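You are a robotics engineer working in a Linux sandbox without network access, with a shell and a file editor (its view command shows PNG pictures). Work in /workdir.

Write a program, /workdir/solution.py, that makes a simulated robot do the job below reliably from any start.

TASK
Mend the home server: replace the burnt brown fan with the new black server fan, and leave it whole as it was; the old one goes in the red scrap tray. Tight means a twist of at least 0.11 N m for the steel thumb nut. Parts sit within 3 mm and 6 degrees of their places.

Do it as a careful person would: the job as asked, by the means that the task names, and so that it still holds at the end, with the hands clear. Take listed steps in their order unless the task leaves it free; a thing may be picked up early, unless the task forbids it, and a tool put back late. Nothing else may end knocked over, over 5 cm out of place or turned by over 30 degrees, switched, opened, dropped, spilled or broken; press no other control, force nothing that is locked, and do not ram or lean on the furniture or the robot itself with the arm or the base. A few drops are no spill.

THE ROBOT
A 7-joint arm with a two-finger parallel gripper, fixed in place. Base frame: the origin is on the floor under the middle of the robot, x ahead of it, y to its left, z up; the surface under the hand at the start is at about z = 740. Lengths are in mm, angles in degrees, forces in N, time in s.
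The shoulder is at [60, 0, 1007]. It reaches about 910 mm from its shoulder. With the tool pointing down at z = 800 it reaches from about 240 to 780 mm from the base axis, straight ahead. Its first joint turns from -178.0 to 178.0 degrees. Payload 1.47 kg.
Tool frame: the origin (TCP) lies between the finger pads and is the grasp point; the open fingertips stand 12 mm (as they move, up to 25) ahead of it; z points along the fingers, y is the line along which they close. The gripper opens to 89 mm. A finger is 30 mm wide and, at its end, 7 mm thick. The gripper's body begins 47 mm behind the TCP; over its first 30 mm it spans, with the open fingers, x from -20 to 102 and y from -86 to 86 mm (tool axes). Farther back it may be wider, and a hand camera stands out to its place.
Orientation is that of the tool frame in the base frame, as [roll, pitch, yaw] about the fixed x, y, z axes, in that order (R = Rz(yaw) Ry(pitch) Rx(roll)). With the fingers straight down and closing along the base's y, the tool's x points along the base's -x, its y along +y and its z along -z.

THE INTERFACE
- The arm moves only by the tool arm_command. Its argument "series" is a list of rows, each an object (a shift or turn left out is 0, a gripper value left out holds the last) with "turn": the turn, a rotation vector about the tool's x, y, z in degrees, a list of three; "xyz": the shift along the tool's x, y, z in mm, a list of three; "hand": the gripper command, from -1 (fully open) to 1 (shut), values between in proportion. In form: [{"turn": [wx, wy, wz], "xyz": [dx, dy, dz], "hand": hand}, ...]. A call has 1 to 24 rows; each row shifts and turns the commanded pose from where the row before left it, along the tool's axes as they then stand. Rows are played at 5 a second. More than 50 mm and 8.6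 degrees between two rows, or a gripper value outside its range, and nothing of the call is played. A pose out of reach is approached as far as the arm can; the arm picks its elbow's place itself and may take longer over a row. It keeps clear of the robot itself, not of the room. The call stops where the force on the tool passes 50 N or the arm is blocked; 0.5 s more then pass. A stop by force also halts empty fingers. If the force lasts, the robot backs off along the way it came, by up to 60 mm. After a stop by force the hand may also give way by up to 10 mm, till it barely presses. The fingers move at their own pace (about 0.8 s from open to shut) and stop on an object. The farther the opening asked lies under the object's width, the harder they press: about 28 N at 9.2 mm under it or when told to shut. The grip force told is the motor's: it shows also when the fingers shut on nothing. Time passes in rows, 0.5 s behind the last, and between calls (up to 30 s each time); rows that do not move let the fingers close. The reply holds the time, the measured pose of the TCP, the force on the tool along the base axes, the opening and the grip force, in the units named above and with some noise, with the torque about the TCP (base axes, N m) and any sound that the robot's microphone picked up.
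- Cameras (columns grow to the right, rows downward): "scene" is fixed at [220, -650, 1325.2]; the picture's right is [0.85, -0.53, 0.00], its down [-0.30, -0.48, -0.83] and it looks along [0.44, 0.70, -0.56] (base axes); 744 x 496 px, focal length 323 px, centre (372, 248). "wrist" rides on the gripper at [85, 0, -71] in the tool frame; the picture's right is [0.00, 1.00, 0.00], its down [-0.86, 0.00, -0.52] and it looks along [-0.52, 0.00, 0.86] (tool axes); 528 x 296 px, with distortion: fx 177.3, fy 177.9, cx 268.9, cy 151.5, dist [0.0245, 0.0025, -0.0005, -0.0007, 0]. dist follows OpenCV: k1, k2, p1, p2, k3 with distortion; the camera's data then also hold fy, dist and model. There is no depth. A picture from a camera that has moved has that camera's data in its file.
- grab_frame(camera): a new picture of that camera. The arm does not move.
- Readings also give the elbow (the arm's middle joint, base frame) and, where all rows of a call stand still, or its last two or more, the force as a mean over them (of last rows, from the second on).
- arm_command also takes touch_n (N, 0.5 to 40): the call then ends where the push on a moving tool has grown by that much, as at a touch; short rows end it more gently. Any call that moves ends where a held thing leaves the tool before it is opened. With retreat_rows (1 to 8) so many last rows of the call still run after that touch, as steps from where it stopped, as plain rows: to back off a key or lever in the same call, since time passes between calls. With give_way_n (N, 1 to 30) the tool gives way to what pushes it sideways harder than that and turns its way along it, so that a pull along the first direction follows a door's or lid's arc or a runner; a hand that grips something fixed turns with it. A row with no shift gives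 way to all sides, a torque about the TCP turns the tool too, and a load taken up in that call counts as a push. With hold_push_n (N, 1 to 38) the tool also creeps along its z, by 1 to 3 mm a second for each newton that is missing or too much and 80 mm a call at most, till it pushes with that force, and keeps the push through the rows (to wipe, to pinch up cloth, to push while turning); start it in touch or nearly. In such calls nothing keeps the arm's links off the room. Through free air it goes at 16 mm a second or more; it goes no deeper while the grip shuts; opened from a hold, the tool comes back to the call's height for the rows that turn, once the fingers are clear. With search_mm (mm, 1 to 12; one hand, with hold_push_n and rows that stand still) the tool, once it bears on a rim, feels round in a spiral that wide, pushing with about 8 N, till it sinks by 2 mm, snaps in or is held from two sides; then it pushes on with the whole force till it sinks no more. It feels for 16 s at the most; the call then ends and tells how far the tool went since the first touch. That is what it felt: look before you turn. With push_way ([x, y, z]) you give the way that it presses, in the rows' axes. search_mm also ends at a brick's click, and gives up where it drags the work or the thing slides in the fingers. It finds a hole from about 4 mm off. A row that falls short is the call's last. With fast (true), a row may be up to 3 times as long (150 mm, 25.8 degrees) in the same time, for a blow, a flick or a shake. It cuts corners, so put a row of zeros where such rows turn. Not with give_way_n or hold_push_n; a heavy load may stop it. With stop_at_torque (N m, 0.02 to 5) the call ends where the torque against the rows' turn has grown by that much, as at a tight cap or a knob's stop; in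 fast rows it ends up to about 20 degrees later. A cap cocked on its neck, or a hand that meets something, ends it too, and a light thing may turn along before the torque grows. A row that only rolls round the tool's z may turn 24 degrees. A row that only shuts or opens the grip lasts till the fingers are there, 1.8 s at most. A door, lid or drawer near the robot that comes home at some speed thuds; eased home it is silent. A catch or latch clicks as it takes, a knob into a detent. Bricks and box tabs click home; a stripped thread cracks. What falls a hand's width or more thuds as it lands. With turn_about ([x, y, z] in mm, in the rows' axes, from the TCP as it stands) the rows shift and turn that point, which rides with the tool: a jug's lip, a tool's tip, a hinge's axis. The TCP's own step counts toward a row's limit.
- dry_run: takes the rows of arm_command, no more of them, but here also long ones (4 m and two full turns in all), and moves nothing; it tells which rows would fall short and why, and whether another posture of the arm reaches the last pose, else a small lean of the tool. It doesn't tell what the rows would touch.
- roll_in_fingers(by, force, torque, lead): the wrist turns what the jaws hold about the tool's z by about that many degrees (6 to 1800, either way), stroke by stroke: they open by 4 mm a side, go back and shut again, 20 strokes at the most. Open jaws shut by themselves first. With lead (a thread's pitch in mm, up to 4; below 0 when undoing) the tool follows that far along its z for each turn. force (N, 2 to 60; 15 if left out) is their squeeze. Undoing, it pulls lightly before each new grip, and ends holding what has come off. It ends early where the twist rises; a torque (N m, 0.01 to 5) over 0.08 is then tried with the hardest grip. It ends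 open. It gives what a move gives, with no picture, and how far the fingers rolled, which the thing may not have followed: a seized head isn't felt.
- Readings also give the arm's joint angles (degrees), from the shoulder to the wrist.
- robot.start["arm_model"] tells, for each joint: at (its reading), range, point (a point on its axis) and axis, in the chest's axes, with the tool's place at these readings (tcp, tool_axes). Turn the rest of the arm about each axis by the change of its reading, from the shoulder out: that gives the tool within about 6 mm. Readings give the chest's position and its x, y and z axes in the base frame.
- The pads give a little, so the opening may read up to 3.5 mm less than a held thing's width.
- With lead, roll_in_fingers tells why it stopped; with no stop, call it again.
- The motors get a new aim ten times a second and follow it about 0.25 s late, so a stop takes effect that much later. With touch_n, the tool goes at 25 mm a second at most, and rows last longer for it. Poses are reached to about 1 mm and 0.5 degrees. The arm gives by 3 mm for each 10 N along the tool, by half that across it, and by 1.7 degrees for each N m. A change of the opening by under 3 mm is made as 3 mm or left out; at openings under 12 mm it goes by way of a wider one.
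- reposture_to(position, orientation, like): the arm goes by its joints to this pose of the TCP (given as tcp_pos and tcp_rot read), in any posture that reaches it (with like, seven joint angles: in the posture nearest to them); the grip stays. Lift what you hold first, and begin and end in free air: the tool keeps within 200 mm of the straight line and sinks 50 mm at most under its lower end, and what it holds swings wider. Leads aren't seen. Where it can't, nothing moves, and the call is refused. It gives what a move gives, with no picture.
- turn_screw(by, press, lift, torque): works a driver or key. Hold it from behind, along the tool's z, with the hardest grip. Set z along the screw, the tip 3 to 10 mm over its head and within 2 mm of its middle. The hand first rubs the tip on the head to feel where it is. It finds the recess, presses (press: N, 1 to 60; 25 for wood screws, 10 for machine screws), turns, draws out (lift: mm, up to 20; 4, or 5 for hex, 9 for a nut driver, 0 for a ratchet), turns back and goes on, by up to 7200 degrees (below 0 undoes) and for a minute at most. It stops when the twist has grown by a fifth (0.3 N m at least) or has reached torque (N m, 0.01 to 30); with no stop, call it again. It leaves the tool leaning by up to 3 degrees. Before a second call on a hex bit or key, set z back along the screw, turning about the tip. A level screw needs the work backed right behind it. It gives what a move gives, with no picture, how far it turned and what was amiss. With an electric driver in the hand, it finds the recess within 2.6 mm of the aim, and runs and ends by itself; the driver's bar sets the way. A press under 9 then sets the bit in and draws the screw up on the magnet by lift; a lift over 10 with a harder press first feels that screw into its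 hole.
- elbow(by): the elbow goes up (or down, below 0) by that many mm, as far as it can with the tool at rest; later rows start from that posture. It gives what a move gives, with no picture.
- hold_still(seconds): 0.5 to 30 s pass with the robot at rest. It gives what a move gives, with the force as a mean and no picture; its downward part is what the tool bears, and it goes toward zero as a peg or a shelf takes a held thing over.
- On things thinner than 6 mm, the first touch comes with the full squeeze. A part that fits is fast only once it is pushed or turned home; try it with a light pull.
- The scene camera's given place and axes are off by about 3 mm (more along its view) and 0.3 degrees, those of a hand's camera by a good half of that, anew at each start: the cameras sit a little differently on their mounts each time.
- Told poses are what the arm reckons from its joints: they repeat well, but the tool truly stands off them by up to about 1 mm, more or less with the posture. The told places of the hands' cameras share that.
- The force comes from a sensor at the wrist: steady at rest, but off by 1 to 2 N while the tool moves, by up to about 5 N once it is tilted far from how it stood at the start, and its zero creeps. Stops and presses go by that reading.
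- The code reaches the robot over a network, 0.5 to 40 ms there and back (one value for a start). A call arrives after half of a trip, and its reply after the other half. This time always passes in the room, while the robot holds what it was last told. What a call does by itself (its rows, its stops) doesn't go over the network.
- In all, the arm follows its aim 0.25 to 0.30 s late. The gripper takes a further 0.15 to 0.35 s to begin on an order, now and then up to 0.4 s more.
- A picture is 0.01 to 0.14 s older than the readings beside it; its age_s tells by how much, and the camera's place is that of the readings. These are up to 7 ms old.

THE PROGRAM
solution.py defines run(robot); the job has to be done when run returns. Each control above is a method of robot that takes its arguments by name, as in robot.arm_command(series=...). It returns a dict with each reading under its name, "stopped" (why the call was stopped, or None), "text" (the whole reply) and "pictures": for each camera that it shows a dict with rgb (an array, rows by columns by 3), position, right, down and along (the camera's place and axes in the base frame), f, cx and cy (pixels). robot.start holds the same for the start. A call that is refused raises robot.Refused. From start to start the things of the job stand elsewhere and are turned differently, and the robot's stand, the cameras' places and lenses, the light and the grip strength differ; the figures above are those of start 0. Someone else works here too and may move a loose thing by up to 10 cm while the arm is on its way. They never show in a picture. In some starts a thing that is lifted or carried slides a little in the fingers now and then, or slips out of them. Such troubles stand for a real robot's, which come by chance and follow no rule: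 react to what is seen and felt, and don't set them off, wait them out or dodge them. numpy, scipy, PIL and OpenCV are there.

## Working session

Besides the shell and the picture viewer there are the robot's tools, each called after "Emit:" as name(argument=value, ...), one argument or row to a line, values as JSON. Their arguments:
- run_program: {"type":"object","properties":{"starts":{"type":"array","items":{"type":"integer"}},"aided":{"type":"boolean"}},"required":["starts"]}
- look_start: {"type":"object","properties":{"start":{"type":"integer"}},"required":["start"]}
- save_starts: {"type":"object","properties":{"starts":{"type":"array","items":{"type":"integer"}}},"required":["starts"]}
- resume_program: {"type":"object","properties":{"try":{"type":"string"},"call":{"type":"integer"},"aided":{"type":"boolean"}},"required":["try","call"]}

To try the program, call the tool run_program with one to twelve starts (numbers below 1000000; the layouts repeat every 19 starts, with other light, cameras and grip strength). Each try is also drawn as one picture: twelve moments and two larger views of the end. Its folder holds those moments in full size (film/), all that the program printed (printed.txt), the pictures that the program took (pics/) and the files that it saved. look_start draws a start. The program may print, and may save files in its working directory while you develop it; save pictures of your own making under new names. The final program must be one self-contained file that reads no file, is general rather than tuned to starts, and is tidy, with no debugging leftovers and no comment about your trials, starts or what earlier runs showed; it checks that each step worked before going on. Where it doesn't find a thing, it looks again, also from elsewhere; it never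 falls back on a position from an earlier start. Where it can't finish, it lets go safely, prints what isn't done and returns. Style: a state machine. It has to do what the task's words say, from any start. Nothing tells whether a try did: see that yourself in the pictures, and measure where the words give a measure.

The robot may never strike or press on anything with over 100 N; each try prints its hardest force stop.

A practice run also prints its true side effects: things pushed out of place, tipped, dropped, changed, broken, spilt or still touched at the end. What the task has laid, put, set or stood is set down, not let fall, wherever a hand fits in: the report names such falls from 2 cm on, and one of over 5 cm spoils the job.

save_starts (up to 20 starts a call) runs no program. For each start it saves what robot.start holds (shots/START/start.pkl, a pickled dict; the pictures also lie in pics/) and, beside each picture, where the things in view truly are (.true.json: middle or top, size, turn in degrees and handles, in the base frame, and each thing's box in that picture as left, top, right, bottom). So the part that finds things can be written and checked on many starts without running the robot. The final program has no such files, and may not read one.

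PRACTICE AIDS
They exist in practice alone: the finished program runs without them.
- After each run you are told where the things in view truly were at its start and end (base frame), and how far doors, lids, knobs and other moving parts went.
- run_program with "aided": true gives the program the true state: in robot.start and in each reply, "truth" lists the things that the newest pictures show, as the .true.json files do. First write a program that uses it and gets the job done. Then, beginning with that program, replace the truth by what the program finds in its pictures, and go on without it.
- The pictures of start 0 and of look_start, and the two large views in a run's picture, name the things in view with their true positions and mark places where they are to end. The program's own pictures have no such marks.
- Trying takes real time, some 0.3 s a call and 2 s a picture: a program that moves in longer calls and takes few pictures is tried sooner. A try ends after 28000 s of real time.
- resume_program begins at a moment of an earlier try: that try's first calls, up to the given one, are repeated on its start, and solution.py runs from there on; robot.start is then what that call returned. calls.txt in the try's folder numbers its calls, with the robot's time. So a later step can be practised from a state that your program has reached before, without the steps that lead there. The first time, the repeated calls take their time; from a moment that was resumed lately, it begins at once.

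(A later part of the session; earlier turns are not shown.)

```bash
cd /workdir/dev; sed -n 1,420p src/f_job.py
```

```text
# ---------------------------------------------------------------- the job

@dataclass(eq=False)
class Kind:
    """A kind of part. Gripped `width` wide, it has the TCP `hold` over its underside; it is seen by a face
    `mark` over its underside, and that is `seat` over the table when it is fitted."""
    size: tuple
    height: float
    width: float
    opening: float
    hold: float
    mark: float
    seat: float
    skin: Skin


NUT = Kind((NUT_WIDTH, NUT_WIDTH), NUT_HEIGHT, NUT_WIDTH, 36, 27.0, NUT_HEIGHT, BAR_SEAT + BAR_PLATE,
           Skin.of_turned_steel(NUT_PROFILE))
BAR = Kind(BAR_SIZE, HANDLE_TOP, HANDLE_SIZE[1], 30, 30.0, BAR_PLATE, BAR_SEAT,
           Skin.of_blocks(((*BAR_SIZE, BAR_PLATE), (BAR_PLATE - HANDLE_TOP) / 2),
                          ((*HANDLE_SIZE, HANDLE_TOP - BAR_PLATE), BAR_PLATE / 2)))
FAN = Kind(FAN_SIZE, FAN_HEIGHT, FAN_SIZE[1], 44, 45.0, FAN_HEIGHT, FAN_SEAT,
           Skin.of_blocks(((*FAN_SIZE, FAN_HEIGHT), 0)))

TRAVEL = 120.0
SURVEY = 150.0
LOOK = 200.0
OVERVIEW = 345.0
LEANS = (0, -22, 22, 45, 58)
TILTS = (-40, 40)
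STROKE = 200.0
STROKE_LEAD = PITCH * STROKE / 360
LOOSE_NUT_RISE = 5.0
SEATED_TORQUE = 0.12
TIGHT_TORQUE = 0.2
PATIENCE = 12


@dataclass(eq=False)
class Part:
    """`place` is one of: server, hand, table, tray, lost. The fields from `hold` on tell how it sits in the hand."""
    name: str
    kind: Kind
    place: str
    slot: float = 0.0
    tight: bool = True
    frame: Frame = None
    body: Body = None
    misses: list = field(default_factory=list)
    hold: float = 0.0
    offset: float = 0.0
    skew: float = 0.0
    flipped: bool = False
    tries_left: int = 0


@dataclass
class Grip:
    """A way to take a part as it lies; `axes` are the part's in the tool's, once the pads have squared it."""
    cost: float
    pose: Pose
    width: float
    opening: float
    axes: np.ndarray

    @property
    def skew(self):
        return heading(self.axes[:, 0] * (1, -1, 1))


def place_pads(middle, width, slack, points, faces, beyond, relief):
    """The pose, turned like `middle`, that sets the pads best on two faces of a part, and its cost.

    `points` are those of the part between the pads, and `beyond` those that the fingers have to miss."""
    aside, depth, margin = np.reshape(np.meshgrid(range(-20, 21, 2), (19, 11), (1, 3)), (3, -1))
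    axes, tip = middle.axes, finger_tip(width)
    lowest = axes @ (-np.sign(middle.lean) * FINGER_WIDTH / 2, 0, tip)
    tcps = middle.position - lowest + np.outer(aside, at(towards(middle.facing), 0)) - np.outer(depth, UP)
    hand = np.vstack([hand_outline(width + slack), hand_outline(width)]) @ axes.T
    tcps[:, 2] += np.maximum(margin - relief.clearance(tcps[:, None] + hand), 0)

    def on_pad(some):
        x, _, z = np.moveaxis((some - tcps[:, None]) @ axes, -1, 0)
        return np.minimum(tip - z, FINGER_WIDTH / 2 - np.abs(x))

    x, _, z = np.moveaxis((points - tcps[:, None]) @ axes, -1, 0)
    cover = np.minimum(*(on_pad(face).max(axis=1) for face in faces))
    cost = 0.2 * np.abs(aside) - 5 * margin - 4 * np.minimum(cover, 10) - on_pad(points).mean(axis=1) / 2
    cost[(cover < 2.5) | np.any(z < -18 - np.abs(x) / 4, axis=1) | np.any(on_pad(beyond) > -3, axis=1)] = np.inf
    best = tcps[cost.argmin()]
    return replace(middle, point=best[:2], z=best[2]), cost.min()


class Job:
    """The state machine: each state is a method that returns the next one."""

    def __init__(self, robot):
        self.robot = robot
        self.arm = Arm(robot)
        self.mount = np.zeros(6)
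        self.table_z = 740.0
        self.server = self.table = self.tray = None
        self.stations, self.surveys = {}, {}
        self.air = 0.0
        self.nuts = [Part(name, NUT, 'server', side * STUD_SPAN / 2)
                     for name, side in (('left nut', -1), ('right nut', 1))]
        self.bar = Part('bar', BAR, 'server')
        self.old_fan = Part('burnt fan', FAN, 'server')
        self.new_fan = Part('new fan', FAN, 'lost')
        self.parts = [*self.nuts, self.bar, self.old_fan, self.new_fan]
        self.part = None
        self.visits = Counter()

    def run(self):
        state = self.find_server
        while state:
            self.visits[state, self.part] += 1
            if state != self.choose and self.visits[state, self.part] > PATIENCE:
                break
            try:
                state = state()
            except Dropped:
                print('%s: the %s slipped' % (state.__name__, self.part.name))
                self.part.place, self.part.frame = 'lost', Frame(self.arm.position, self.arm.pose.facing)
                state = self.recover
            except (Failed, self.robot.Refused) as trouble:
                print('%s: %s' % (state.__name__, trouble))
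                state = self.recover
            except Hopeless as trouble:
                print(trouble)
                break
        if state:
            self.give_up()

    # ------------------------------------------------------------ looking

    def z(self, height):
        return self.table_z + height

    def snap(self):
        view = View(self.robot.grab_frame(camera='wrist')['pictures']['wrist'], self.mount)
        view.hide_fingers(self.arm.position, self.arm.axes, self.arm.opening)
        if self.arm.holding:
            length = BAR_SIZE[0] / 2 if self.part.kind is BAR else 22
            corners = [(x, y, z) for x in (-length, length) for y in np.array((-0.5, 0.5)) * (self.arm.opening + 5)
                       for z in (self.part.kind.hold + 5, self.part.kind.hold - self.part.kind.mark - 2)]
            view.hide(self.arm.position + np.array(corners) @ self.arm.axes.T)
        return view

    def look(self, pose, opening=None):
        self.travel(pose, opening)
        return self.snap()

    def rise(self):
        """Takes the hand up over everything that stands on the table."""
        here = self.arm.pose
        high = here.at_height(max(here.z, self.z(TRAVEL)))
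        if here.z < high.z - 1 or here.lean > STRONG_LEAN:
            self.arm.move(high, self.arm.eased(high), step=20)

    def travel(self, pose, opening=None):
        here, way = self.arm.pose, [pose]
        if distance(here.point, pose.point) > 12 or abs(wrap(here.facing - pose.facing)) > 12:
            self.rise()
            high = pose.at_height(max(pose.z, self.z(TRAVEL)))
            way = [self.arm.eased(high), high, pose]
            if not self.arm.reaches_all_along(way):
                inner = self.arm.shoulder[:2] + 580 * towards(self.arm.bearing((here.point + pose.point) / 2))
                way.insert(0, replace(way[0], point=inner, z=max(here.z, high.z)))
        self.arm.move(*way, step=25 if self.arm.holding else 35, opening=opening)

    def overview(self, bearing, radius=560.0):
        point = self.arm.shoulder[:2] + min(radius, 620.0) * towards(bearing)
        return Pose(point, self.z(OVERVIEW), bearing, 20)

    def station(self, u, height=TRAVEL, turn=180):
        return Pose(self.server.point(u), self.z(height), self.server.yaw + turn)

    def high_station(self):
        return self.overview(self.arm.bearing(self.server.origin), self.arm.radius(self.server.origin) - 30)

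    def locate(self, u, turn=180):
        """Hovers over a place on the bar's line and finds the server anew; returns the view from there."""
        for _ in range(5):
            view = self.look(self.station(u, turn=turn))
            found = self.stations[round(u), turn].find(view, self.server)
            if found is None:
                found = self.stations['high'].find(self.look(self.high_station()), self.server)
                if found is None:
                    raise Failed('the server is not where it was')
                self.server = found
                continue
            settled = distance(found.point(u), self.server.point(u)) < 2 and abs(found.yaw - self.server.yaw) < 1
            self.server = found
            if settled:
                return view
        raise Failed('the server could not be located')

    def map_table(self, spread=22):
        middle = self.high_station()
        side = 1 if self.arm.bearing(self.arm.position) > middle.facing else -1
        views = [self.look(self.overview(middle.facing + swing * spread, self.arm.radius(middle.point)),
                           None if self.arm.holding else FULL_OPENING) for swing in (side, 0, -side)]
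        self.table = Table(views, self.server, self.table_z)

    def relief(self):
        """What is known to stand on the table, but for the part in question."""
        blocks = [(self.server.moved(u, v), size, height) for u, v, *size, height in CASE_BLOCKS]
        blocks += [(self.server.moved(u), FAN_SIZE, FAN_SEAT + FAN_HEIGHT) for u in FAN_SLOTS if u != self.old_fan.slot]
        if self.tray:
            length, width = TRAY_SIZE
            blocks += [(self.tray, TRAY_SIZE, TRAY_FLOOR)]
            blocks += [(self.tray.moved(side * length / 2), (6, width), TRAY_RIM) for side in (-1, 1)]
            blocks += [(self.tray.moved(0, side * width / 2), (length, 6), TRAY_RIM) for side in (-1, 1)]
        for part in self.parts:
            if part is not self.part and part.place in ('server', 'table', 'tray'):
                frame, level = (self.server.moved(part.slot), part.kind.seat) if part.place == 'server' else (part.frame, 0)
                blocks += [(frame, part.kind.size, level + part.kind.mark)]
                blocks += [(frame, HANDLE_SIZE, level + HANDLE_TOP)] * (part.kind is BAR)
        return Relief(self.table, blocks)

    def lookout(self, point, height, facing=None):
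        """The pose nearest to one over the point that is in reach and clear of tall things."""
        bearing, relief = self.arm.bearing(point), self.relief()
        if facing is None:
            facing = bearing + (90 if self.arm.twist(self.arm.position, self.arm.pose.facing) > 0 else -90)
        for inward in range(0, 400, 15):
            pose = Pose(point - inward * towards(bearing), self.z(height), facing)
            if self.arm.reaches(pose) and relief.clearance(pose.hand(FULL_OPENING)) > 15:
                return pose
        raise Failed('there is no pose to look from')

    def survey(self, frame, height):
        """Views of a place from four sides."""
        sides = [frame.moved(0, v, turn) for turn, v in ((180, -60), (180, 60), (0, 60), (0, -60))]
        if abs(wrap(self.arm.pose.facing - frame.yaw)) < 90:
            return [self.look(self.lookout(side.point(30), height, side.yaw), FULL_OPENING) for side in sides[::-1]][::-1]
        return [self.look(self.lookout(side.point(30), height, side.yaw), FULL_OPENING) for side in sides]

    def survey_server(self):
        """Plans of the server from four sides, without the places of the nuts."""
        middle = self.server.moved(0, CASE_OFFSET)
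        views = self.survey(middle, SURVEY)
        for view, nut in product(views, self.nuts):
            view.hide(at(self.server.point(nut.slot), self.z(NUT.seat + NUT_HEIGHT / 2)) + 1.25 * NUT.skin.points)
        return [Plan(view, middle, self.z(20), (260, 230), 1.0) for view in views]

    def paint(self, rgb):
        """How well each colour suits the part in question."""
        if self.part is self.bar:
            return blueness(rgb)
        if self.part is self.old_fan:
            return brownness(rgb)
        if self.part is self.new_fan:
            return self.table.darkness(rgb) * (1 - brownness(rgb))
        return greyness(rgb) * (1 - self.table.darkness(rgb))

    def spot(self, view, guess, within):
        """The frame of the part, if it stands upright on the table near the guess."""
        part = self.part
        z = self.z(part.kind.mark)
        if part.kind is FAN:
            frame = find_fan(view, guess, z, within)
        elif part.kind is BAR:
            frame = find_bar(view, guess, z, within)
        else:
            point = find_nut(view, guess.origin, z, within)
            frame = None if point is None else Frame(point)
        if frame is None:
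            return None
        outline = frame.corners(np.multiply(part.kind.size, 0.8))
        if self.relief().height(np.vstack([outline, frame.origin])).any() or not self.table.read(self.table.top, frame.origin):
            return None
        plan = Plan(view, frame, z, 40, 1.0)
        middle = box(plan.u, plan.v, *part.kind.size) < -2
        beside = plan.seen & (box(plan.u, plan.v, *part.kind.size) > 8)
        suits = self.paint(plan.rgb)[middle].mean() > 0.4
        return frame if suits and self.table.shows_bare(plan)[beside].mean() > 0.25 else None

    def offset_in_hand(self, part, view):
        """How far the held part seems to sit along the tool's x, or None."""
        view = View(view.picture, self.mount)
        hand = Frame(self.arm.position, self.arm.pose.facing)
        z = self.arm.position[2] - part.kind.hold + part.kind.mark
        if part.kind is NUT:
            point = find_nut(view, hand.origin, z, 10)
        elif part.kind is FAN:
            frame = find_fan(view, hand.moved(0, 0, 180 * part.flipped), z, 14, 0)
            point = frame and frame.origin
        else:
            frame, score = find_shape(view, hand.moved(STUD_SPAN / 2), z, 12, 0, bar_hole_shape, 10, blueness, 0.1, (0.4,))
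            point = frame.point(-STUD_SPAN / 2) if score > 0.5 else None
        return None if point is None else float(hand.local(point)[0])

    # ------------------------------------------------------------ getting to know the scene

    def find_server(self):
        """Finds the blue bar between its nuts, and makes sure of it from a second viewpoint."""
        around, z = self.arm.shoulder[:2], self.z(BAR_SEAT + 8)
        sightings = [entry for picture in self.robot.start['pictures'].values()
                     for entry in find_clamped_bars(View(picture), around, z, 780, 2)]
        sightings = [frame for frame, _ in sorted(sightings, key=lambda entry: -entry[1])]
        first = self.arm.bearing(self.arm.position)
        bearings = [self.arm.bearing(frame.origin) for frame in sightings[:2]]
        bearings += [first + swing for swing in (-35, 0, -70, 35, -100)]
        self.arm.move(self.arm.pose.at_height(max(self.arm.pose.z, self.z(OVERVIEW))), opening=FULL_OPENING)
        for bearing in bearings:
            pose = self.overview(bearing)
            found = find_clamped_bars(self.look(pose), pose.point, z, 350, 1)
            if not found or found[0][1] < 0.7:
                continue
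            frame = found[0][0]
            second = self.look(self.overview(self.arm.bearing(frame.origin) + 12))
            again = find_clamped_bars(second, frame.origin, z, 30, 1)
            if again and again[0][1] > 0.75 and distance(again[0][0].origin, frame.origin) < 15:
                tangent = self.arm.bearing(frame.origin) - 90
                self.server = Frame(again[0][0].origin, tangent + wrap(again[0][0].yaw - tangent, 180))
                return self.calibrate
        raise Hopeless('The server is not to be seen.')

    def calibrate(self):
        """Views both nuts from all round and touches one; that fixes the camera's mount, the studs and the height."""
        left, right = (nut.slot for nut in self.nuts)
        sightings = []

        def sight(pose, within):
            view = self.look(pose)
            points = [find_nut(view, self.server.point(u), self.z(NUT_TOP), within) for u in (left, right)]
            sightings.extend((view.picture, side, view.project(at(point, self.z(NUT_TOP))))
                             for side, point in zip((-1, 1), points) if point is not None)
            return view, points

        _, points = sight(self.station(0, TRAVEL + 40, 90), 22)
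        if any(point is None for point in points) or abs(distance(*points) - STUD_SPAN) > 12:
            raise Failed('the two nuts are not to be seen')
        self.server = Frame(np.mean(points, axis=0), self.server.yaw + wrap(heading(points[1] - points[0]) - self.server.yaw))
        for u in (right, left):
            sight(self.station(u, turn=0), 12)
        views = {(round(u), turn): sight(self.station(u, turn=turn), 12)[0]
                 for u, turn in ((0, 0), (0, 180), (right, 180), (left, 180))}
        if len(sightings) < 8:
            raise Failed('the nuts were seen too seldom')
        self.mount, self.server, _ = calibrate(sightings, self.server, self.z(NUT_TOP))
        self.table_z = self.touch_top(left, NUT_TOP) - NUT_TOP
        self.mount, self.server, misfit = calibrate(sightings, self.server, self.z(NUT_TOP))
        if misfit > 0.5:
            raise Failed('the views of the nuts disagree')
        for key, view in views.items():
            view.remount(self.mount)
            self.stations[key] = Likeness(view, self.server, self.z(30))
        self.map_table()
        self.stations['high'] = Likeness(self.table.views[1], self.server, self.z(30))
        self.tray = self.seek_tray()
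        return self.choose

    def touch_top(self, u, height):
        """The level of something on the bar's line, expected at that height, felt with the shut fingers."""
        facing = self.arm.pose.facing
        pose = Pose(self.server.point(u), self.z(height + FINGER_TIP + 14), facing)
        self.travel(pose.at_height(self.z(TRAVEL)), 0)
        self.arm.move(pose)
        if not self.arm.feel(pose.z - 24, 3):
            raise Failed('nothing was felt under the fingers')
        top = self.arm.position[2] - FINGER_TIP + 0.5
        self.arm.move(pose.at_height(self.z(TRAVEL)))
        return top

    # ------------------------------------------------------------ what comes next

    def choose(self):
        if self.arm.contorted():
            return self.unwind
        if self.part and self.part.place == 'hand':
            return self.use_for(self.part)
        if self.part and self.part.place == 'lost':
            return self.search_nearby if self.part.frame else self.search_table
        if NUT not in self.surveys or self.old_fan.place == 'tray' and FAN not in self.surveys:
            return self.memorise
        if self.old_fan.place == 'server':
            self.part = next(part for part in (*self.nuts, self.bar, self.old_fan) if part.place == 'server')
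            return {NUT: self.undo_nut, BAR: self.lift_bar, FAN: self.pull_fan}[self.part.kind]
        for self.part in (self.old_fan, self.new_fan, self.bar, *self.nuts):
            if self.part.place in ('table', 'lost'):
                return self.fetch if self.part.place == 'table' else self.choose
            if not self.part.tight:
                return self.tighten_nut
        return self.inspect

    def use_for(self, part):
        if part is self.old_fan:
            return self.scrap_fan
        if part.tries_left == 0:
            return self.park
        part.tries_left -= 1
        return {NUT: self.fit_nut, BAR: self.fit_bar, FAN: self.fit_fan}[part.kind]

    def memorise(self):
        """Notes how the server looks, whole for the nuts and open for the fan, to tell later what fell into it."""
        self.travel(self.station(0), FULL_OPENING)
        self.locate(0)
        self.surveys[FAN if self.old_fan.place == 'tray' else NUT] = self.survey_server()
        return self.choose

    def recover(self):
        """Gets the hand clear after a setback."""
        if not self.arm.holding and self.arm.opening > 3 and self.arm.reading['finger_force'] > 5:
            self.arm.set_fingers(self.arm.opening + 12)
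        with suppress(Failed):
            self.rise()
        return self.choose if self.table else self.find_server

    def unwind(self):
        """Brings the arm back into its plain posture, high over the table's near edge."""
        bearing = self.arm.bearing(self.server.origin)
        clear = Pose(self.arm.shoulder[:2] + 480 * towards(bearing), self.z(OVERVIEW + 60), bearing)
        with suppress(Failed):
            self.arm.move(self.arm.pose.at_height(self.z(LOOK)))
        self.arm.unwind(clear)
        return self.choose
```

```bash
cd /workdir/dev; sed -n '421,$p' src/f_job.py
```

```text
    # ------------------------------------------------------------ taking and leaving parts

    def lower_round(self, pose, opening, above=22):
        """Lowers the open fingers round a part, ready to stop at a touch."""
        self.travel(pose.at_height(pose.z + above), opening)
        if self.arm.feel(pose.z, 6, step=4) and self.arm.position[2] > pose.z + 2.5:
            raise Failed('the fingers met something beside the %s' % self.part.name)

    def now_holds(self, hold, tries_left=0, skew=0.0):
        part = self.part
        self.arm.holding, part.place = True, 'hand'
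        part.hold, part.offset, part.skew, part.tries_left = hold, 0.0, skew, tries_left

    def take(self, tries_left=0):
        """Grips the part between the fingers and notes how it sits."""
        part = self.part
        if not self.arm.grip(part.kind.width):
            raise Failed('the fingers did not close on the %s' % part.name)
        self.now_holds(part.kind.hold, tries_left)
        part.offset = self.offset_in_hand(part, self.snap()) or 0.0

    def pull_out(self, place):
        """Lifts the gripped part off its place; one that sticks is left there."""
        if self.arm.feel(self.arm.pose.z + 20, 10, step=3):
            self.let_go(place)
            raise Failed('the %s sticks' % self.part.name)

    def set_down(self, pose, above=20):
        """Lowers the held part till it stands, at about the pose's height."""
        self.travel(pose.at_height(pose.z + above))
        if not self.arm.feel(pose.z - 20, 3, step=2):
            raise Failed('the %s found nothing to stand on' % self.part.name)

    def let_go(self, place):
        part, pose = self.part, self.arm.pose
        if pose.tilt:
            self.arm.move(pose.at_height(pose.z + 6))
        self.arm.set_fingers(self.arm.opening + 16)
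        part.place, part.frame = place, Frame(pose.point, pose.facing).moved(part.offset, 0, 180 * part.flipped)
        if pose.tilt:
            self.arm.move(Pose(pose.point - 25 * pose.axes[:2, 2], pose.z + 25, pose.facing))
        self.rise()

    def parking(self, near, width, skew, roomy=False):
        """The pose over bare table nearest to a given one, with room for the part and the hand; or None."""
        table, relief = self.table, self.relief()
        room, headroom = table.room(table.bare & (relief.height(table.xy) == 0)), table.room(~table.tall)
        points = table.xy[::3, ::3].reshape(-1, 2)
        points = points[table.read(room, points) > 25]
        radius = np.linalg.norm(points - self.arm.shoulder[:2], axis=1)
        bearing = np.degrees(np.arctan2(*(points - self.arm.shoulder[:2]).T[::-1]))
        length = np.linspace(-0.5, 0.5, 9)[:, None] * self.part.kind.size[0]
        turns, costs = range(-90, 91, 15), []
        for turn in turns:
            ends = points[:, None] + length * towards(near.facing + turn + skew)
            clearance = np.minimum(table.read(room, ends).min(axis=1), table.read(room, points) - 10)
            twist = np.abs(wrap(near.facing + turn - bearing))
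            cost = (np.linalg.norm(points - near.point, axis=1) + abs(turn) + 8 * np.maximum(twist - 110, 0)
                    + 12 * np.maximum(42 + 20 * roomy - clearance, 0) + 3 * roomy * np.maximum(radius - 560, 0)
                    + 5 * np.maximum(140 - table.read(headroom, points), 0)
                    + 8 * np.maximum(40 - twist, 0) * (near.lean > STRONG_LEAN))
            costs.append(np.where((clearance > 15) & (radius > 380) & (radius < 700), cost, np.inf))
        hand = hand_outline(width + 20)
        low = self.z(2 - (hand @ near.axes[2]).min())
        for choice in np.argsort(costs, axis=None)[:3000]:
            turn, index = divmod(choice, len(points))
            pose = replace(near, point=points[index], z=low, facing=near.facing + turns[turn])
            if np.isinf(costs[turn][index]):
                break
            if (self.arm.reaches(pose) and self.arm.reaches(pose.at_height(self.z(SURVEY)))
                    and relief.clearance(pose.position + hand @ pose.axes.T) > 0):
                return pose
        return None

    def clear_parking(self):
        """Hovers over a parking place and makes sure that it is still bare; returns its pose."""
        part, near = self.part, replace(self.arm.pose, lean=0, tilt=0)
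        for _ in range(4):
            pose = self.parking(near, self.arm.opening, part.skew)
            if pose is None:
                raise Hopeless('There is no room on the table for the %s.' % part.name)
            view = self.look(pose.at_height(max(self.z(TRAVEL), self.arm.pose.z)))
            half = (max(part.kind.size[0] / 2 + 10, 28), 30)
            plan = Plan(view, Frame(pose.point, pose.facing + part.skew), self.table_z, half, 2.0)
            taken = opened(plan.seen & ~self.table.shows_bare(plan), 5) > 0
            if not taken.any():
                break
            self.table.bare &= Frame(plan.xy[taken].mean(axis=0)).gap(self.table.xy, (0, 0)) > 45
        return pose

    def park(self):
        """Stands the held part on the table."""
        self.set_down(self.clear_parking().at_height(self.z(self.part.hold)))
        self.let_go('table')
        return self.choose

    def grasp_for(self, part):
        """The best upright pose that takes a part from the table ready for fitting, or None."""
        frame, kind, relief = part.frame, part.kind, self.relief()
        if kind is NUT:
            facings = [self.arm.bearing(frame.origin) + twist for twist in (100, 70, 35, 0, -35, -70, -100)]
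        else:
            facings = sorted((frame.yaw, frame.yaw + 180), key=lambda facing: abs(self.arm.twist(frame.origin, facing)) > 100)
        for pose in (Pose(frame.origin, self.z(kind.hold), facing) for facing in facings):
            if (abs(self.arm.twist(pose.point, pose.facing)) < 150 and self.arm.reaches(pose.at_height(self.z(TRAVEL)))
                    and min(relief.clearance(pose.hand(kind.opening + more)) for more in (0, 8)) > 1):
                return pose
        return None

    def fetch(self):
        """Takes a part from the table, looking again till it lies where the hand is."""
        part = self.part
        for _ in range(6):
            grasp = self.grasp_for(part)
            pose = grasp or self.lookout(part.frame.origin, TRAVEL)
            close = distance(self.arm.position, pose.point) < 15
            height = grasp.z + 45 if grasp and close else self.z(TRAVEL)
            view = self.look(pose.at_height(height), 60 if part.kind is FAN else 44)
            found = self.spot(view, part.frame, 20) or self.spot(view, part.frame, 110)
            if found is None:
                part.place = 'lost'
                return self.search_nearby
            if part.kind is not FAN:
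                found = Frame(found.origin, part.frame.yaw + wrap(found.yaw - part.frame.yaw, 180) * (part.kind is BAR))
            steady = distance(found.origin, part.frame.origin) < 3 and abs(wrap(found.yaw - part.frame.yaw)) < 4
            part.frame = found
            if close and steady:
                break
        else:
            raise Failed('the %s does not hold still' % part.name)
        grasp = self.grasp_for(part)
        if grasp is None:
            part.body = Body(at(found.origin, self.z(part.kind.height / 2)),
                             Rotation.from_euler('z', found.yaw, degrees=True).as_matrix())
            return self.shift
        part.flipped = abs(wrap(grasp.facing - part.frame.yaw)) > 135
        self.lower_round(grasp, part.kind.opening)
        self.take(tries_left=2)
        self.arm.move(grasp.at_height(self.z(TRAVEL)), step=20)
        return self.choose

    # ------------------------------------------------------------ parts that have gone astray

    def search_nearby(self):
        """Looks for the part on the table round the place where it was last."""
        part = self.part
        if case_gap(self.server, part.frame.origin) == 0:
            return self.search_server
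        if part.kind is not BAR:
            view = self.look(self.lookout(part.frame.origin, LOOK), FULL_OPENING)
            if self.found_standing([view], part.frame, 20) or self.found_standing([view], part.frame, 120):
                return self.choose
        return self.examine(part.frame.origin) or self.search_server

    def search_server(self):
        """Looks for the part in its own place, and then all over the server."""
        part = self.part
        u = part.slot if part.kind is NUT else 0
        self.travel(self.station(u), FULL_OPENING)
        if self.in_place(self.locate(u), LOOSE_NUT_RISE):
            part.place = 'server'
            return self.choose
        plans = self.survey_server()
        foreign = list(map(changed, plans, self.surveys[part.kind])) if part in (*self.nuts, self.new_fan) else None
        places = self.server.moved(0, CASE_OFFSET).point(*np.mgrid[-160:161:4, -132:133:4]).reshape(-1, 2)
        return self.shift if self.found_lying(plans, foreign, places, range(9, 76, 6)) else self.search_table

    def in_place(self, view, rise=0.0):
        """Whether the view shows a nut on its stud, risen by so much, or a fan the right way round in its socket."""
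        part = self.part
        place, z = self.server.moved(part.slot, 0, self.air), self.z(part.kind.seat + part.kind.mark)
        if part.kind is NUT:
            return find_nut(view, place.origin, z + rise, 7) is not None
        seen = find_fan(view, place, z, 8, 10) if part.kind is FAN else None
        return seen is not None and distance(seen.origin, place.origin) < 2.5

    def search_table(self):
        """Looks over the whole table, from other places each time, and then closely at whatever might be the part."""
        part = self.part
        self.map_table((22, 34, 12)[(self.visits[self.search_table, part] - 1) % 3])
        relief = self.relief()
        places = self.table.patches(self.paint, part.kind.height + 5)
        places = [point for point in places if relief.height(point) <= TRAY_FLOOR]
        if part.kind is FAN and any(self.found_standing(self.table.views, Frame(point), 50) for point in places[:8]):
            return self.choose
        for point in places[:4]:
            state = self.examine(point)
            if state:
                return state
        raise Failed('the %s is not to be seen within reach' % part.name)

    def examine(self, point):
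        """Views a place on the table from all round; returns the next state if the part lies near it."""
        part, table, relief = self.part, self.table, self.relief()
        places = point + np.mgrid[-112:113:4, -112:113:4].reshape(2, -1).T
        open_table = table.top & (table.room(~table.tall) > 35)
        places = places[table.read(open_table, places) & (case_gap(self.server, places) > 0)]
        if len(places) == 0:
            return None
        views = self.survey(Frame(point, self.arm.bearing(point) - 90), TRAVEL)
        plans = [Plan(view, Frame(point), self.table_z, 180 + part.kind.size[0] / 2, 1.0) for view in views]
        foreign = None
        if part in (*self.nuts, self.new_fan):
            foreign = [~table.shows_bare(plan) & (relief.veil(plan) < self.z(8)) for plan in plans]
        if not self.found_lying(plans, foreign, places, range(7, 30, 5)):
            return None
        upright = part.kind is not BAR or self.slant(part.body.axes) < 40
        return self.choose if upright and self.found_standing(views, part.frame, 12) else self.shift

    def found_standing(self, views, guess, within):
        for view in views:
            frame = self.spot(view, guess, within)
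            if frame:
                self.part.frame, self.part.place = frame, 'table'
                return True
        return False

    def found_lying(self, plans, foreign, places, heights):
        """Fits the part to what has its colour and, where masks of that are given, does not belong there."""
        part, relief = self.part, self.relief()
        paints = [self.paint(plan.rgb) for plan in plans]
        sights = list(map(Sight, plans, paints, foreign or paints, map(relief.veil, plans)))
        body = find_body(sights, part.kind.skin, places, [self.z(height) for height in heights])
        if body is None or not any(self.grips(body)):
            return False
        part.body = arrow_up(sights, body) if part is self.new_fan else body
        part.frame = Frame(body.centre)
        return True

    def grips(self, body):
        """The ways in which the hand can take the part as it lies."""
        relief, skin = self.relief(), self.part.kind.skin
        points, normals = body.points(skin), skin.normals @ body.axes.T
        level_axis = body.axes[:, np.argmin(np.abs(body.axes[2]) - (0.3, 0, 0))]
        for facing in heading(level_axis) + np.arange(0, 360, 10):
            closing, twist = at(towards(facing + 90), 0), abs(self.arm.twist(body.centre, facing))
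            across = (points - body.centre) @ closing
            between = np.abs(across) < 33
            square, width = normals @ closing * between, np.ptp(across[between])
            if twist > 140 or square.max() < 0.7 or not between.all() and abs(closing @ body.axes[:, 0]) < 0.97:
                continue
            middle = body.centre + closing * (across[between].min() + width / 2)
            faces = [points[side * square > square.max() - 0.03] for side in (-1, 1)]
            beyond = points[~between & (np.abs(across) < 55)]
            squared = Rotation.align_vectors(closing, normals[square.argmax()])[0].as_matrix() @ body.axes
            for lean, slack in product(LEANS, (16, 8)):
                pose, cost = place_pads(Pose(middle[:2], middle[2], facing, lean), width, slack,
                                        points[between], faces, beyond, relief)
                if np.isfinite(cost) and self.arm.reaches(pose) and self.arm.reaches(pose.at_height(self.z(TRAVEL))):
                    tried = sum(distance(miss.point, pose.point) < 20 and miss.lean == lean
                                and abs(wrap(miss.facing - facing, 180)) < 15 for miss in self.part.misses)
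                    cost += np.degrees(np.arccos(min(square.max(), 1))) + 0.2 * width - 1.5 * slack
                    cost += 0.05 * twist + 0.15 * abs(lean) + 40 * tried
                    yield Grip(cost, pose, width, width + slack, pose.axes.T @ squared)

    def slant(self, axes):
        """How far from upright the part is with its axes like these."""
        rises = np.clip(axes[2], -1, 1)
        if self.part.kind is BAR:
            return np.degrees(np.arccos(rises[2]) + 3 * np.arcsin(abs(rises[0])))
        return 0.0 if self.part is self.old_fan else np.degrees(np.arccos(rises[2]))

    def plan_shift(self):
        """The grip, and the pose over open table, that together leave the part nearest to upright."""
        body, plans = self.part.body, []
        grips = list(self.grips(body))
        if not grips:
            raise Failed('the hand cannot get at the %s' % self.part.name)
        near = Pose(body.centre[:2], 0, self.arm.bearing(body.centre))
        slants = [replace(near, lean=lean) for lean in LEANS]
        if self.part.kind is BAR and self.slant(body.axes) > 135:
            slants += [replace(near, tilt=tilt) for tilt in TILTS]
        for pose in slants:
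            costs = [grip.cost + self.slant(pose.axes @ grip.axes) ** 2 / 50 + 0.15 * abs(pose.lean) for grip in grips]
            plans.append((min(costs), grips[np.argmin(costs)], pose))
        for _, grip, pose in sorted(plans, key=lambda plan: plan[0]):
            goal = self.parking(pose, grip.width, grip.skew, roomy=True)
            if goal:
                return grip, goal
        raise Hopeless('There is no room on the table for the %s.' % self.part.name)

    def shift(self):
        """Takes the part as it lies and lays it on open table, turned as far towards upright as the wrist allows."""
        part = self.part
        part.place = 'lost'
        grip, goal = self.plan_shift()
        part.misses.append(grip.pose)
        self.lower_round(grip.pose, grip.opening, above=part.kind.height + 10)
        self.arm.set_fingers(0)
        if not 9 < self.arm.opening < grip.opening - 4:
            raise Failed('the fingers did not close on the %s' % part.name)
        held = (part.body.points(part.kind.skin) - grip.pose.position) @ grip.pose.axes
        held = np.vstack([held, hand_outline(self.arm.opening)])
        upright, taken, laid = (-(held @ axes[2]).min() for axes in (pointing_down(0), grip.pose.axes, goal.axes))
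        self.now_holds(upright, skew=grip.skew)
        self.pull_out('lost')
        part.misses.clear()
        carry = self.z(max(TRAVEL, 80 + max(upright, taken, laid)))
        self.arm.move(grip.pose.at_height(carry), step=20)
        if part is self.old_fan:
            return self.scrap_fan
        self.travel(goal.at_height(carry))
        self.set_down(goal.at_height(self.z(laid)), above=40)
        self.let_go('lost')
        return self.choose

    # ------------------------------------------------------------ taking the server apart

    def at_stroke_start(self, nut, rise, way):
        """Puts the open fingers round a nut on its stud, turned for a stroke (`way` 1 tightens, -1 undoes)."""
        self.travel(self.station(nut.slot), 60)
        view = self.locate(nut.slot)
        point = self.server.point(nut.slot)
        if not self.in_place(view, rise):
            nut.place, nut.frame = 'server' if nut.tight else 'lost', Frame(point)
            raise Failed('the %s is not on its stud' % nut.name)
        self.lower_round(Pose(point, self.z(NUT.seat + NUT.hold + rise), self.arm.bearing(point) + way * STROKE / 2),
                         NUT.opening)

    def wind_back(self, way):
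        self.arm.set_fingers(30)
        pose = self.arm.pose
        self.arm.roll(self.arm.twist(pose.point, pose.facing) - way * STROKE / 2)

    def undo_nut(self):
        """Turns a nut off, stroke by stroke, till a light pull shows that it is free."""
        nut = self.part
        self.at_stroke_start(nut, 0, -1)
        for stroke in range(20):
            if not self.arm.grip(NUT_WIDTH):
                raise Failed('the fingers did not close on the %s' % nut.name)
            nut.tight = False
            self.arm.roll(-STROKE, -STROKE_LEAD * (stroke * STROKE_LEAD < LOOSE_NUT_RISE))
            if stroke >= 9 and self.comes_free():
                self.now_holds(NUT.hold)
                self.arm.move(self.arm.pose.at_height(self.z(TRAVEL)), step=15)
                return self.park
            self.wind_back(-1)
        raise Failed('the %s does not come off' % nut.name)

    def comes_free(self):
        pose, rest = self.arm.pose, self.arm.weight()
        self.arm.move(pose.at_height(pose.z + 1.5))
        if self.arm.weight() - rest < 1.5 and not self.arm.feel(pose.z + 14, 4):
            return True
        self.arm.move(pose)
        return False

    def lift_bar(self):
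        self.travel(self.station(0), 60)
        self.locate(0)
        self.bar.flipped = True
        self.lower_round(self.station(0, BAR.seat + BAR.hold), BAR.opening)
        self.take()
        self.pull_out('server')
        self.arm.move(self.station(0), step=15)
        return self.park

    def pull_fan(self):
        """Tells the burnt fan by its colour and the airflow by the other fans' arrows, then pulls the fan."""
        fan, top = self.old_fan, self.z(FAN_SEAT + FAN_HEIGHT)
        self.travel(self.station(0), 60)
        view = self.locate(0)
        tops = [Plan(view, self.server.moved(u), top, (16, 11), 1.0).rgb for u in FAN_SLOTS]
        warmth = [float(np.mean(rgb[..., 0] - rgb[..., 2])) for rgb in tops]
        if max(warmth) - np.median(warmth) < 8:
            raise Failed('no fan looks burnt')
        fan.slot = self.new_fan.slot = FAN_SLOTS[int(np.argmax(warmth))]
        arrows = [find_fan(view, self.server.moved(u), top, 6) for u in FAN_SLOTS if u != fan.slot]
        arrows = [frame for frame in arrows if frame]
        if not arrows:
            raise Failed('the arrows on the sound fans are not to be seen')
        self.air = 180.0 * (abs(wrap(arrows[0].yaw - self.server.yaw)) > 90)
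        fan.flipped = self.air == 0
        self.lower_round(self.station(fan.slot, FAN.seat + FAN.hold), FAN.opening)
        self.take()
        self.pull_out('server')
        self.arm.move(self.station(fan.slot), step=15)
        return self.scrap_fan

    def seek_tray(self):
        for _ in range(2):
            for point in self.table.patches(redness, 90):
                for view in self.table.views:
                    tray = find_tray(view, Frame(point), self.z(TRAY_RIM - 8), 60)
                    if tray:
                        return tray
            self.map_table()
        raise Failed('the tray is not to be seen')

    def tray_pose(self):
        """The most upright pose that stands the held fan well inside the tray."""
        heights = [self.z(TRAY_FLOOR + self.old_fan.hold), self.z(TRAVEL)]
        here, relief, best = self.arm.pose, self.relief(), None
        for inward in (0, 14):
            point = self.tray.origin - inward * towards(self.arm.bearing(self.tray.origin))
            for turn in (0, 90, 180, 270):
                pose = self.arm.leaning(point, heights, self.tray.yaw + turn)
                twist = self.arm.twist(point, self.tray.yaw + turn)
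                if pose and abs(twist) < 140:
                    cost = (10 * abs(pose.lean) + inward + 0.1 * abs(twist - self.arm.twist(here.point, here.facing))
                            + 200 * (relief.clearance(pose.hand(FULL_OPENING - 20)) < 0))
                    if best is None or cost < best[0]:
                        best = (cost, pose)
        if best is None:
            raise Hopeless('The tray is out of reach.')
        return best[1]

    def scrap_fan(self):
        """Stands the burnt fan in the tray."""
        self.tray = self.tray or self.seek_tray()
        for _ in range(5):
            view = self.look(self.tray_pose().at_height(self.z(TRAVEL)))
            found = find_tray(view, self.tray, self.z(TRAY_RIM - 4), 120)
            if found is None:
                self.map_table()
                self.tray = self.seek_tray()
                continue
            steady = distance(found.origin, self.tray.origin) < 12 and abs(wrap(found.yaw - self.tray.yaw, 180)) < 10
            self.tray = found
            if steady:
                break
        else:
            raise Failed('the tray does not hold still')
        pose = self.tray_pose()
        self.set_down(pose)
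        if self.arm.position[2] > pose.z + 15:
            raise Failed('the burnt fan met the rim of the tray')
        self.let_go('tray')
        self.check_tray(self.snap())
        return self.choose

    def check_tray(self, view):
        plan = Plan(view, self.tray, self.z(TRAY_RIM), np.divide(TRAY_SIZE, 2), 1.0)
        if np.sum(brownness(plan.rgb) * plan.seen) < 250:
            self.part, self.old_fan.place = self.old_fan, 'lost'
            raise Failed('the burnt fan is not in the tray')

    # ------------------------------------------------------------ putting it together

    def insert(self, part, turn, rim, rest, force):
        """Lowers the held part into its place; `rim` and `rest` are its underside's heights at first contact and home."""
        view = self.locate(0 if part.kind is FAN else part.slot, turn)
        offset, hold = self.offset_in_hand(part, view), part.kind.hold
        if offset is not None and (part.kind is BAR or offset < part.offset):
            part.offset = offset
        elif offset is not None:
            camera = (view.position - self.arm.position) @ self.arm.axes
            hold += (offset - part.offset) * (hold - part.kind.mark - camera[2]) / (camera[0] - offset)
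        facing = self.server.yaw + turn
        pose = Pose(self.server.point(part.slot) - part.offset * towards(facing), self.z(rim + hold + 12), facing)
        self.arm.move(pose.at_height(self.z(TRAVEL)), pose, step=15)
        touched = self.arm.feel(self.z(rest + part.kind.hold - 4), force)
        if touched and self.arm.position[2] > self.z(rest + hold + 3):
            self.arm.feel_in(8)
        if not touched or self.arm.position[2] > self.z(rim + hold - 4):
            raise Failed('the %s did not go in' % part.name)

    def fit_fan(self):
        fan = self.new_fan
        turn = round(self.air + 180 * fan.flipped) % 360
        self.insert(fan, turn, FAN.seat + 14, FAN.seat, 5)
        self.arm.feel(self.arm.aim[2] - 6, 12)
        self.let_go('lost')
        if not self.in_place(self.locate(0, turn)):
            raise Failed('the new fan does not sit in its socket')
        fan.place = 'server'
        return self.choose

    def fit_bar(self):
        self.insert(self.bar, 180 * self.bar.flipped, NUT_TOP, BAR.seat, 5)
        self.let_go('lost')
        if abs(self.touch_top(0, BAR.seat + HANDLE_TOP) - self.z(BAR.seat + HANDLE_TOP)) > 2:
            raise Failed('the bar does not sit on its studs')
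        self.bar.place = 'server'
        return self.choose

    def fit_nut(self):
        self.insert(self.part, 180, NUT_TOP, NUT.seat + LOOSE_NUT_RISE, 4)
        self.let_go('server')
        return self.tighten_nut

    def tighten_nut(self):
        """Runs a nut down with a light grip, tightens it with a hard one, and feels that it is home."""
        nut = self.part
        self.at_stroke_start(nut, LOOSE_NUT_RISE, 1)
        for stroke in range(20):
            if not self.arm.grip(NUT_WIDTH, light=True):
                raise Failed('the fingers did not close on the %s' % nut.name)
            if self.arm.roll(STROKE, STROKE_LEAD * (stroke * STROKE_LEAD < LOOSE_NUT_RISE), stop_at_torque=SEATED_TORQUE):
                break
            self.wind_back(1)
        else:
            raise Failed('the %s does not take its thread' % nut.name)
        self.wind_back(0)
        self.arm.grip(NUT_WIDTH)
        self.arm.roll(70, per_row=3, stop_at_torque=TIGHT_TORQUE)
        tight = 'torque' in str(self.arm.reading['stopped']) or self.arm.reading['wrist_torque'][2] > 0.16
        self.arm.set_fingers(NUT.opening)
        if not tight or abs(self.touch_top(nut.slot, NUT_TOP) - self.z(NUT_TOP)) > 1.5:
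            raise Failed('the %s is not home yet' % nut.name)
        nut.tight = True
        return self.choose

    # ------------------------------------------------------------ the end

    def inspect(self):
        """Looks into the tray once more and takes the hand clear."""
        view = self.look(self.lookout(self.tray.origin, LOOK), FULL_OPENING)
        self.tray = find_tray(view, self.tray, self.z(TRAY_RIM - 4), 120) or self.tray
        self.check_tray(view)
        self.travel(self.high_station())
        print('Done: the new fan is in, the bar is clamped, and the burnt fan is in the tray.')

    def give_up(self):
        """Tells what is left to do, stands down whatever is held and takes the hand clear."""
        wanted = {part: 'tray' if part is self.old_fan else 'server' for part in self.parts}
        print('Not done: ' + '; '.join('the %s is not %s' % (part.name, 'tight' if part.place == place else 'in the ' + place)
                                       for part, place in wanted.items() if part.place != place or not part.tight))
        for step in (self.park if self.arm.holding else self.recover, self.recover):
            try:
                step()
            except (Dropped, Failed, Hopeless, self.robot.Refused) as trouble:
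                print('%s: %s' % (step.__name__, trouble))


def run(robot):
    Job(robot).run()
```

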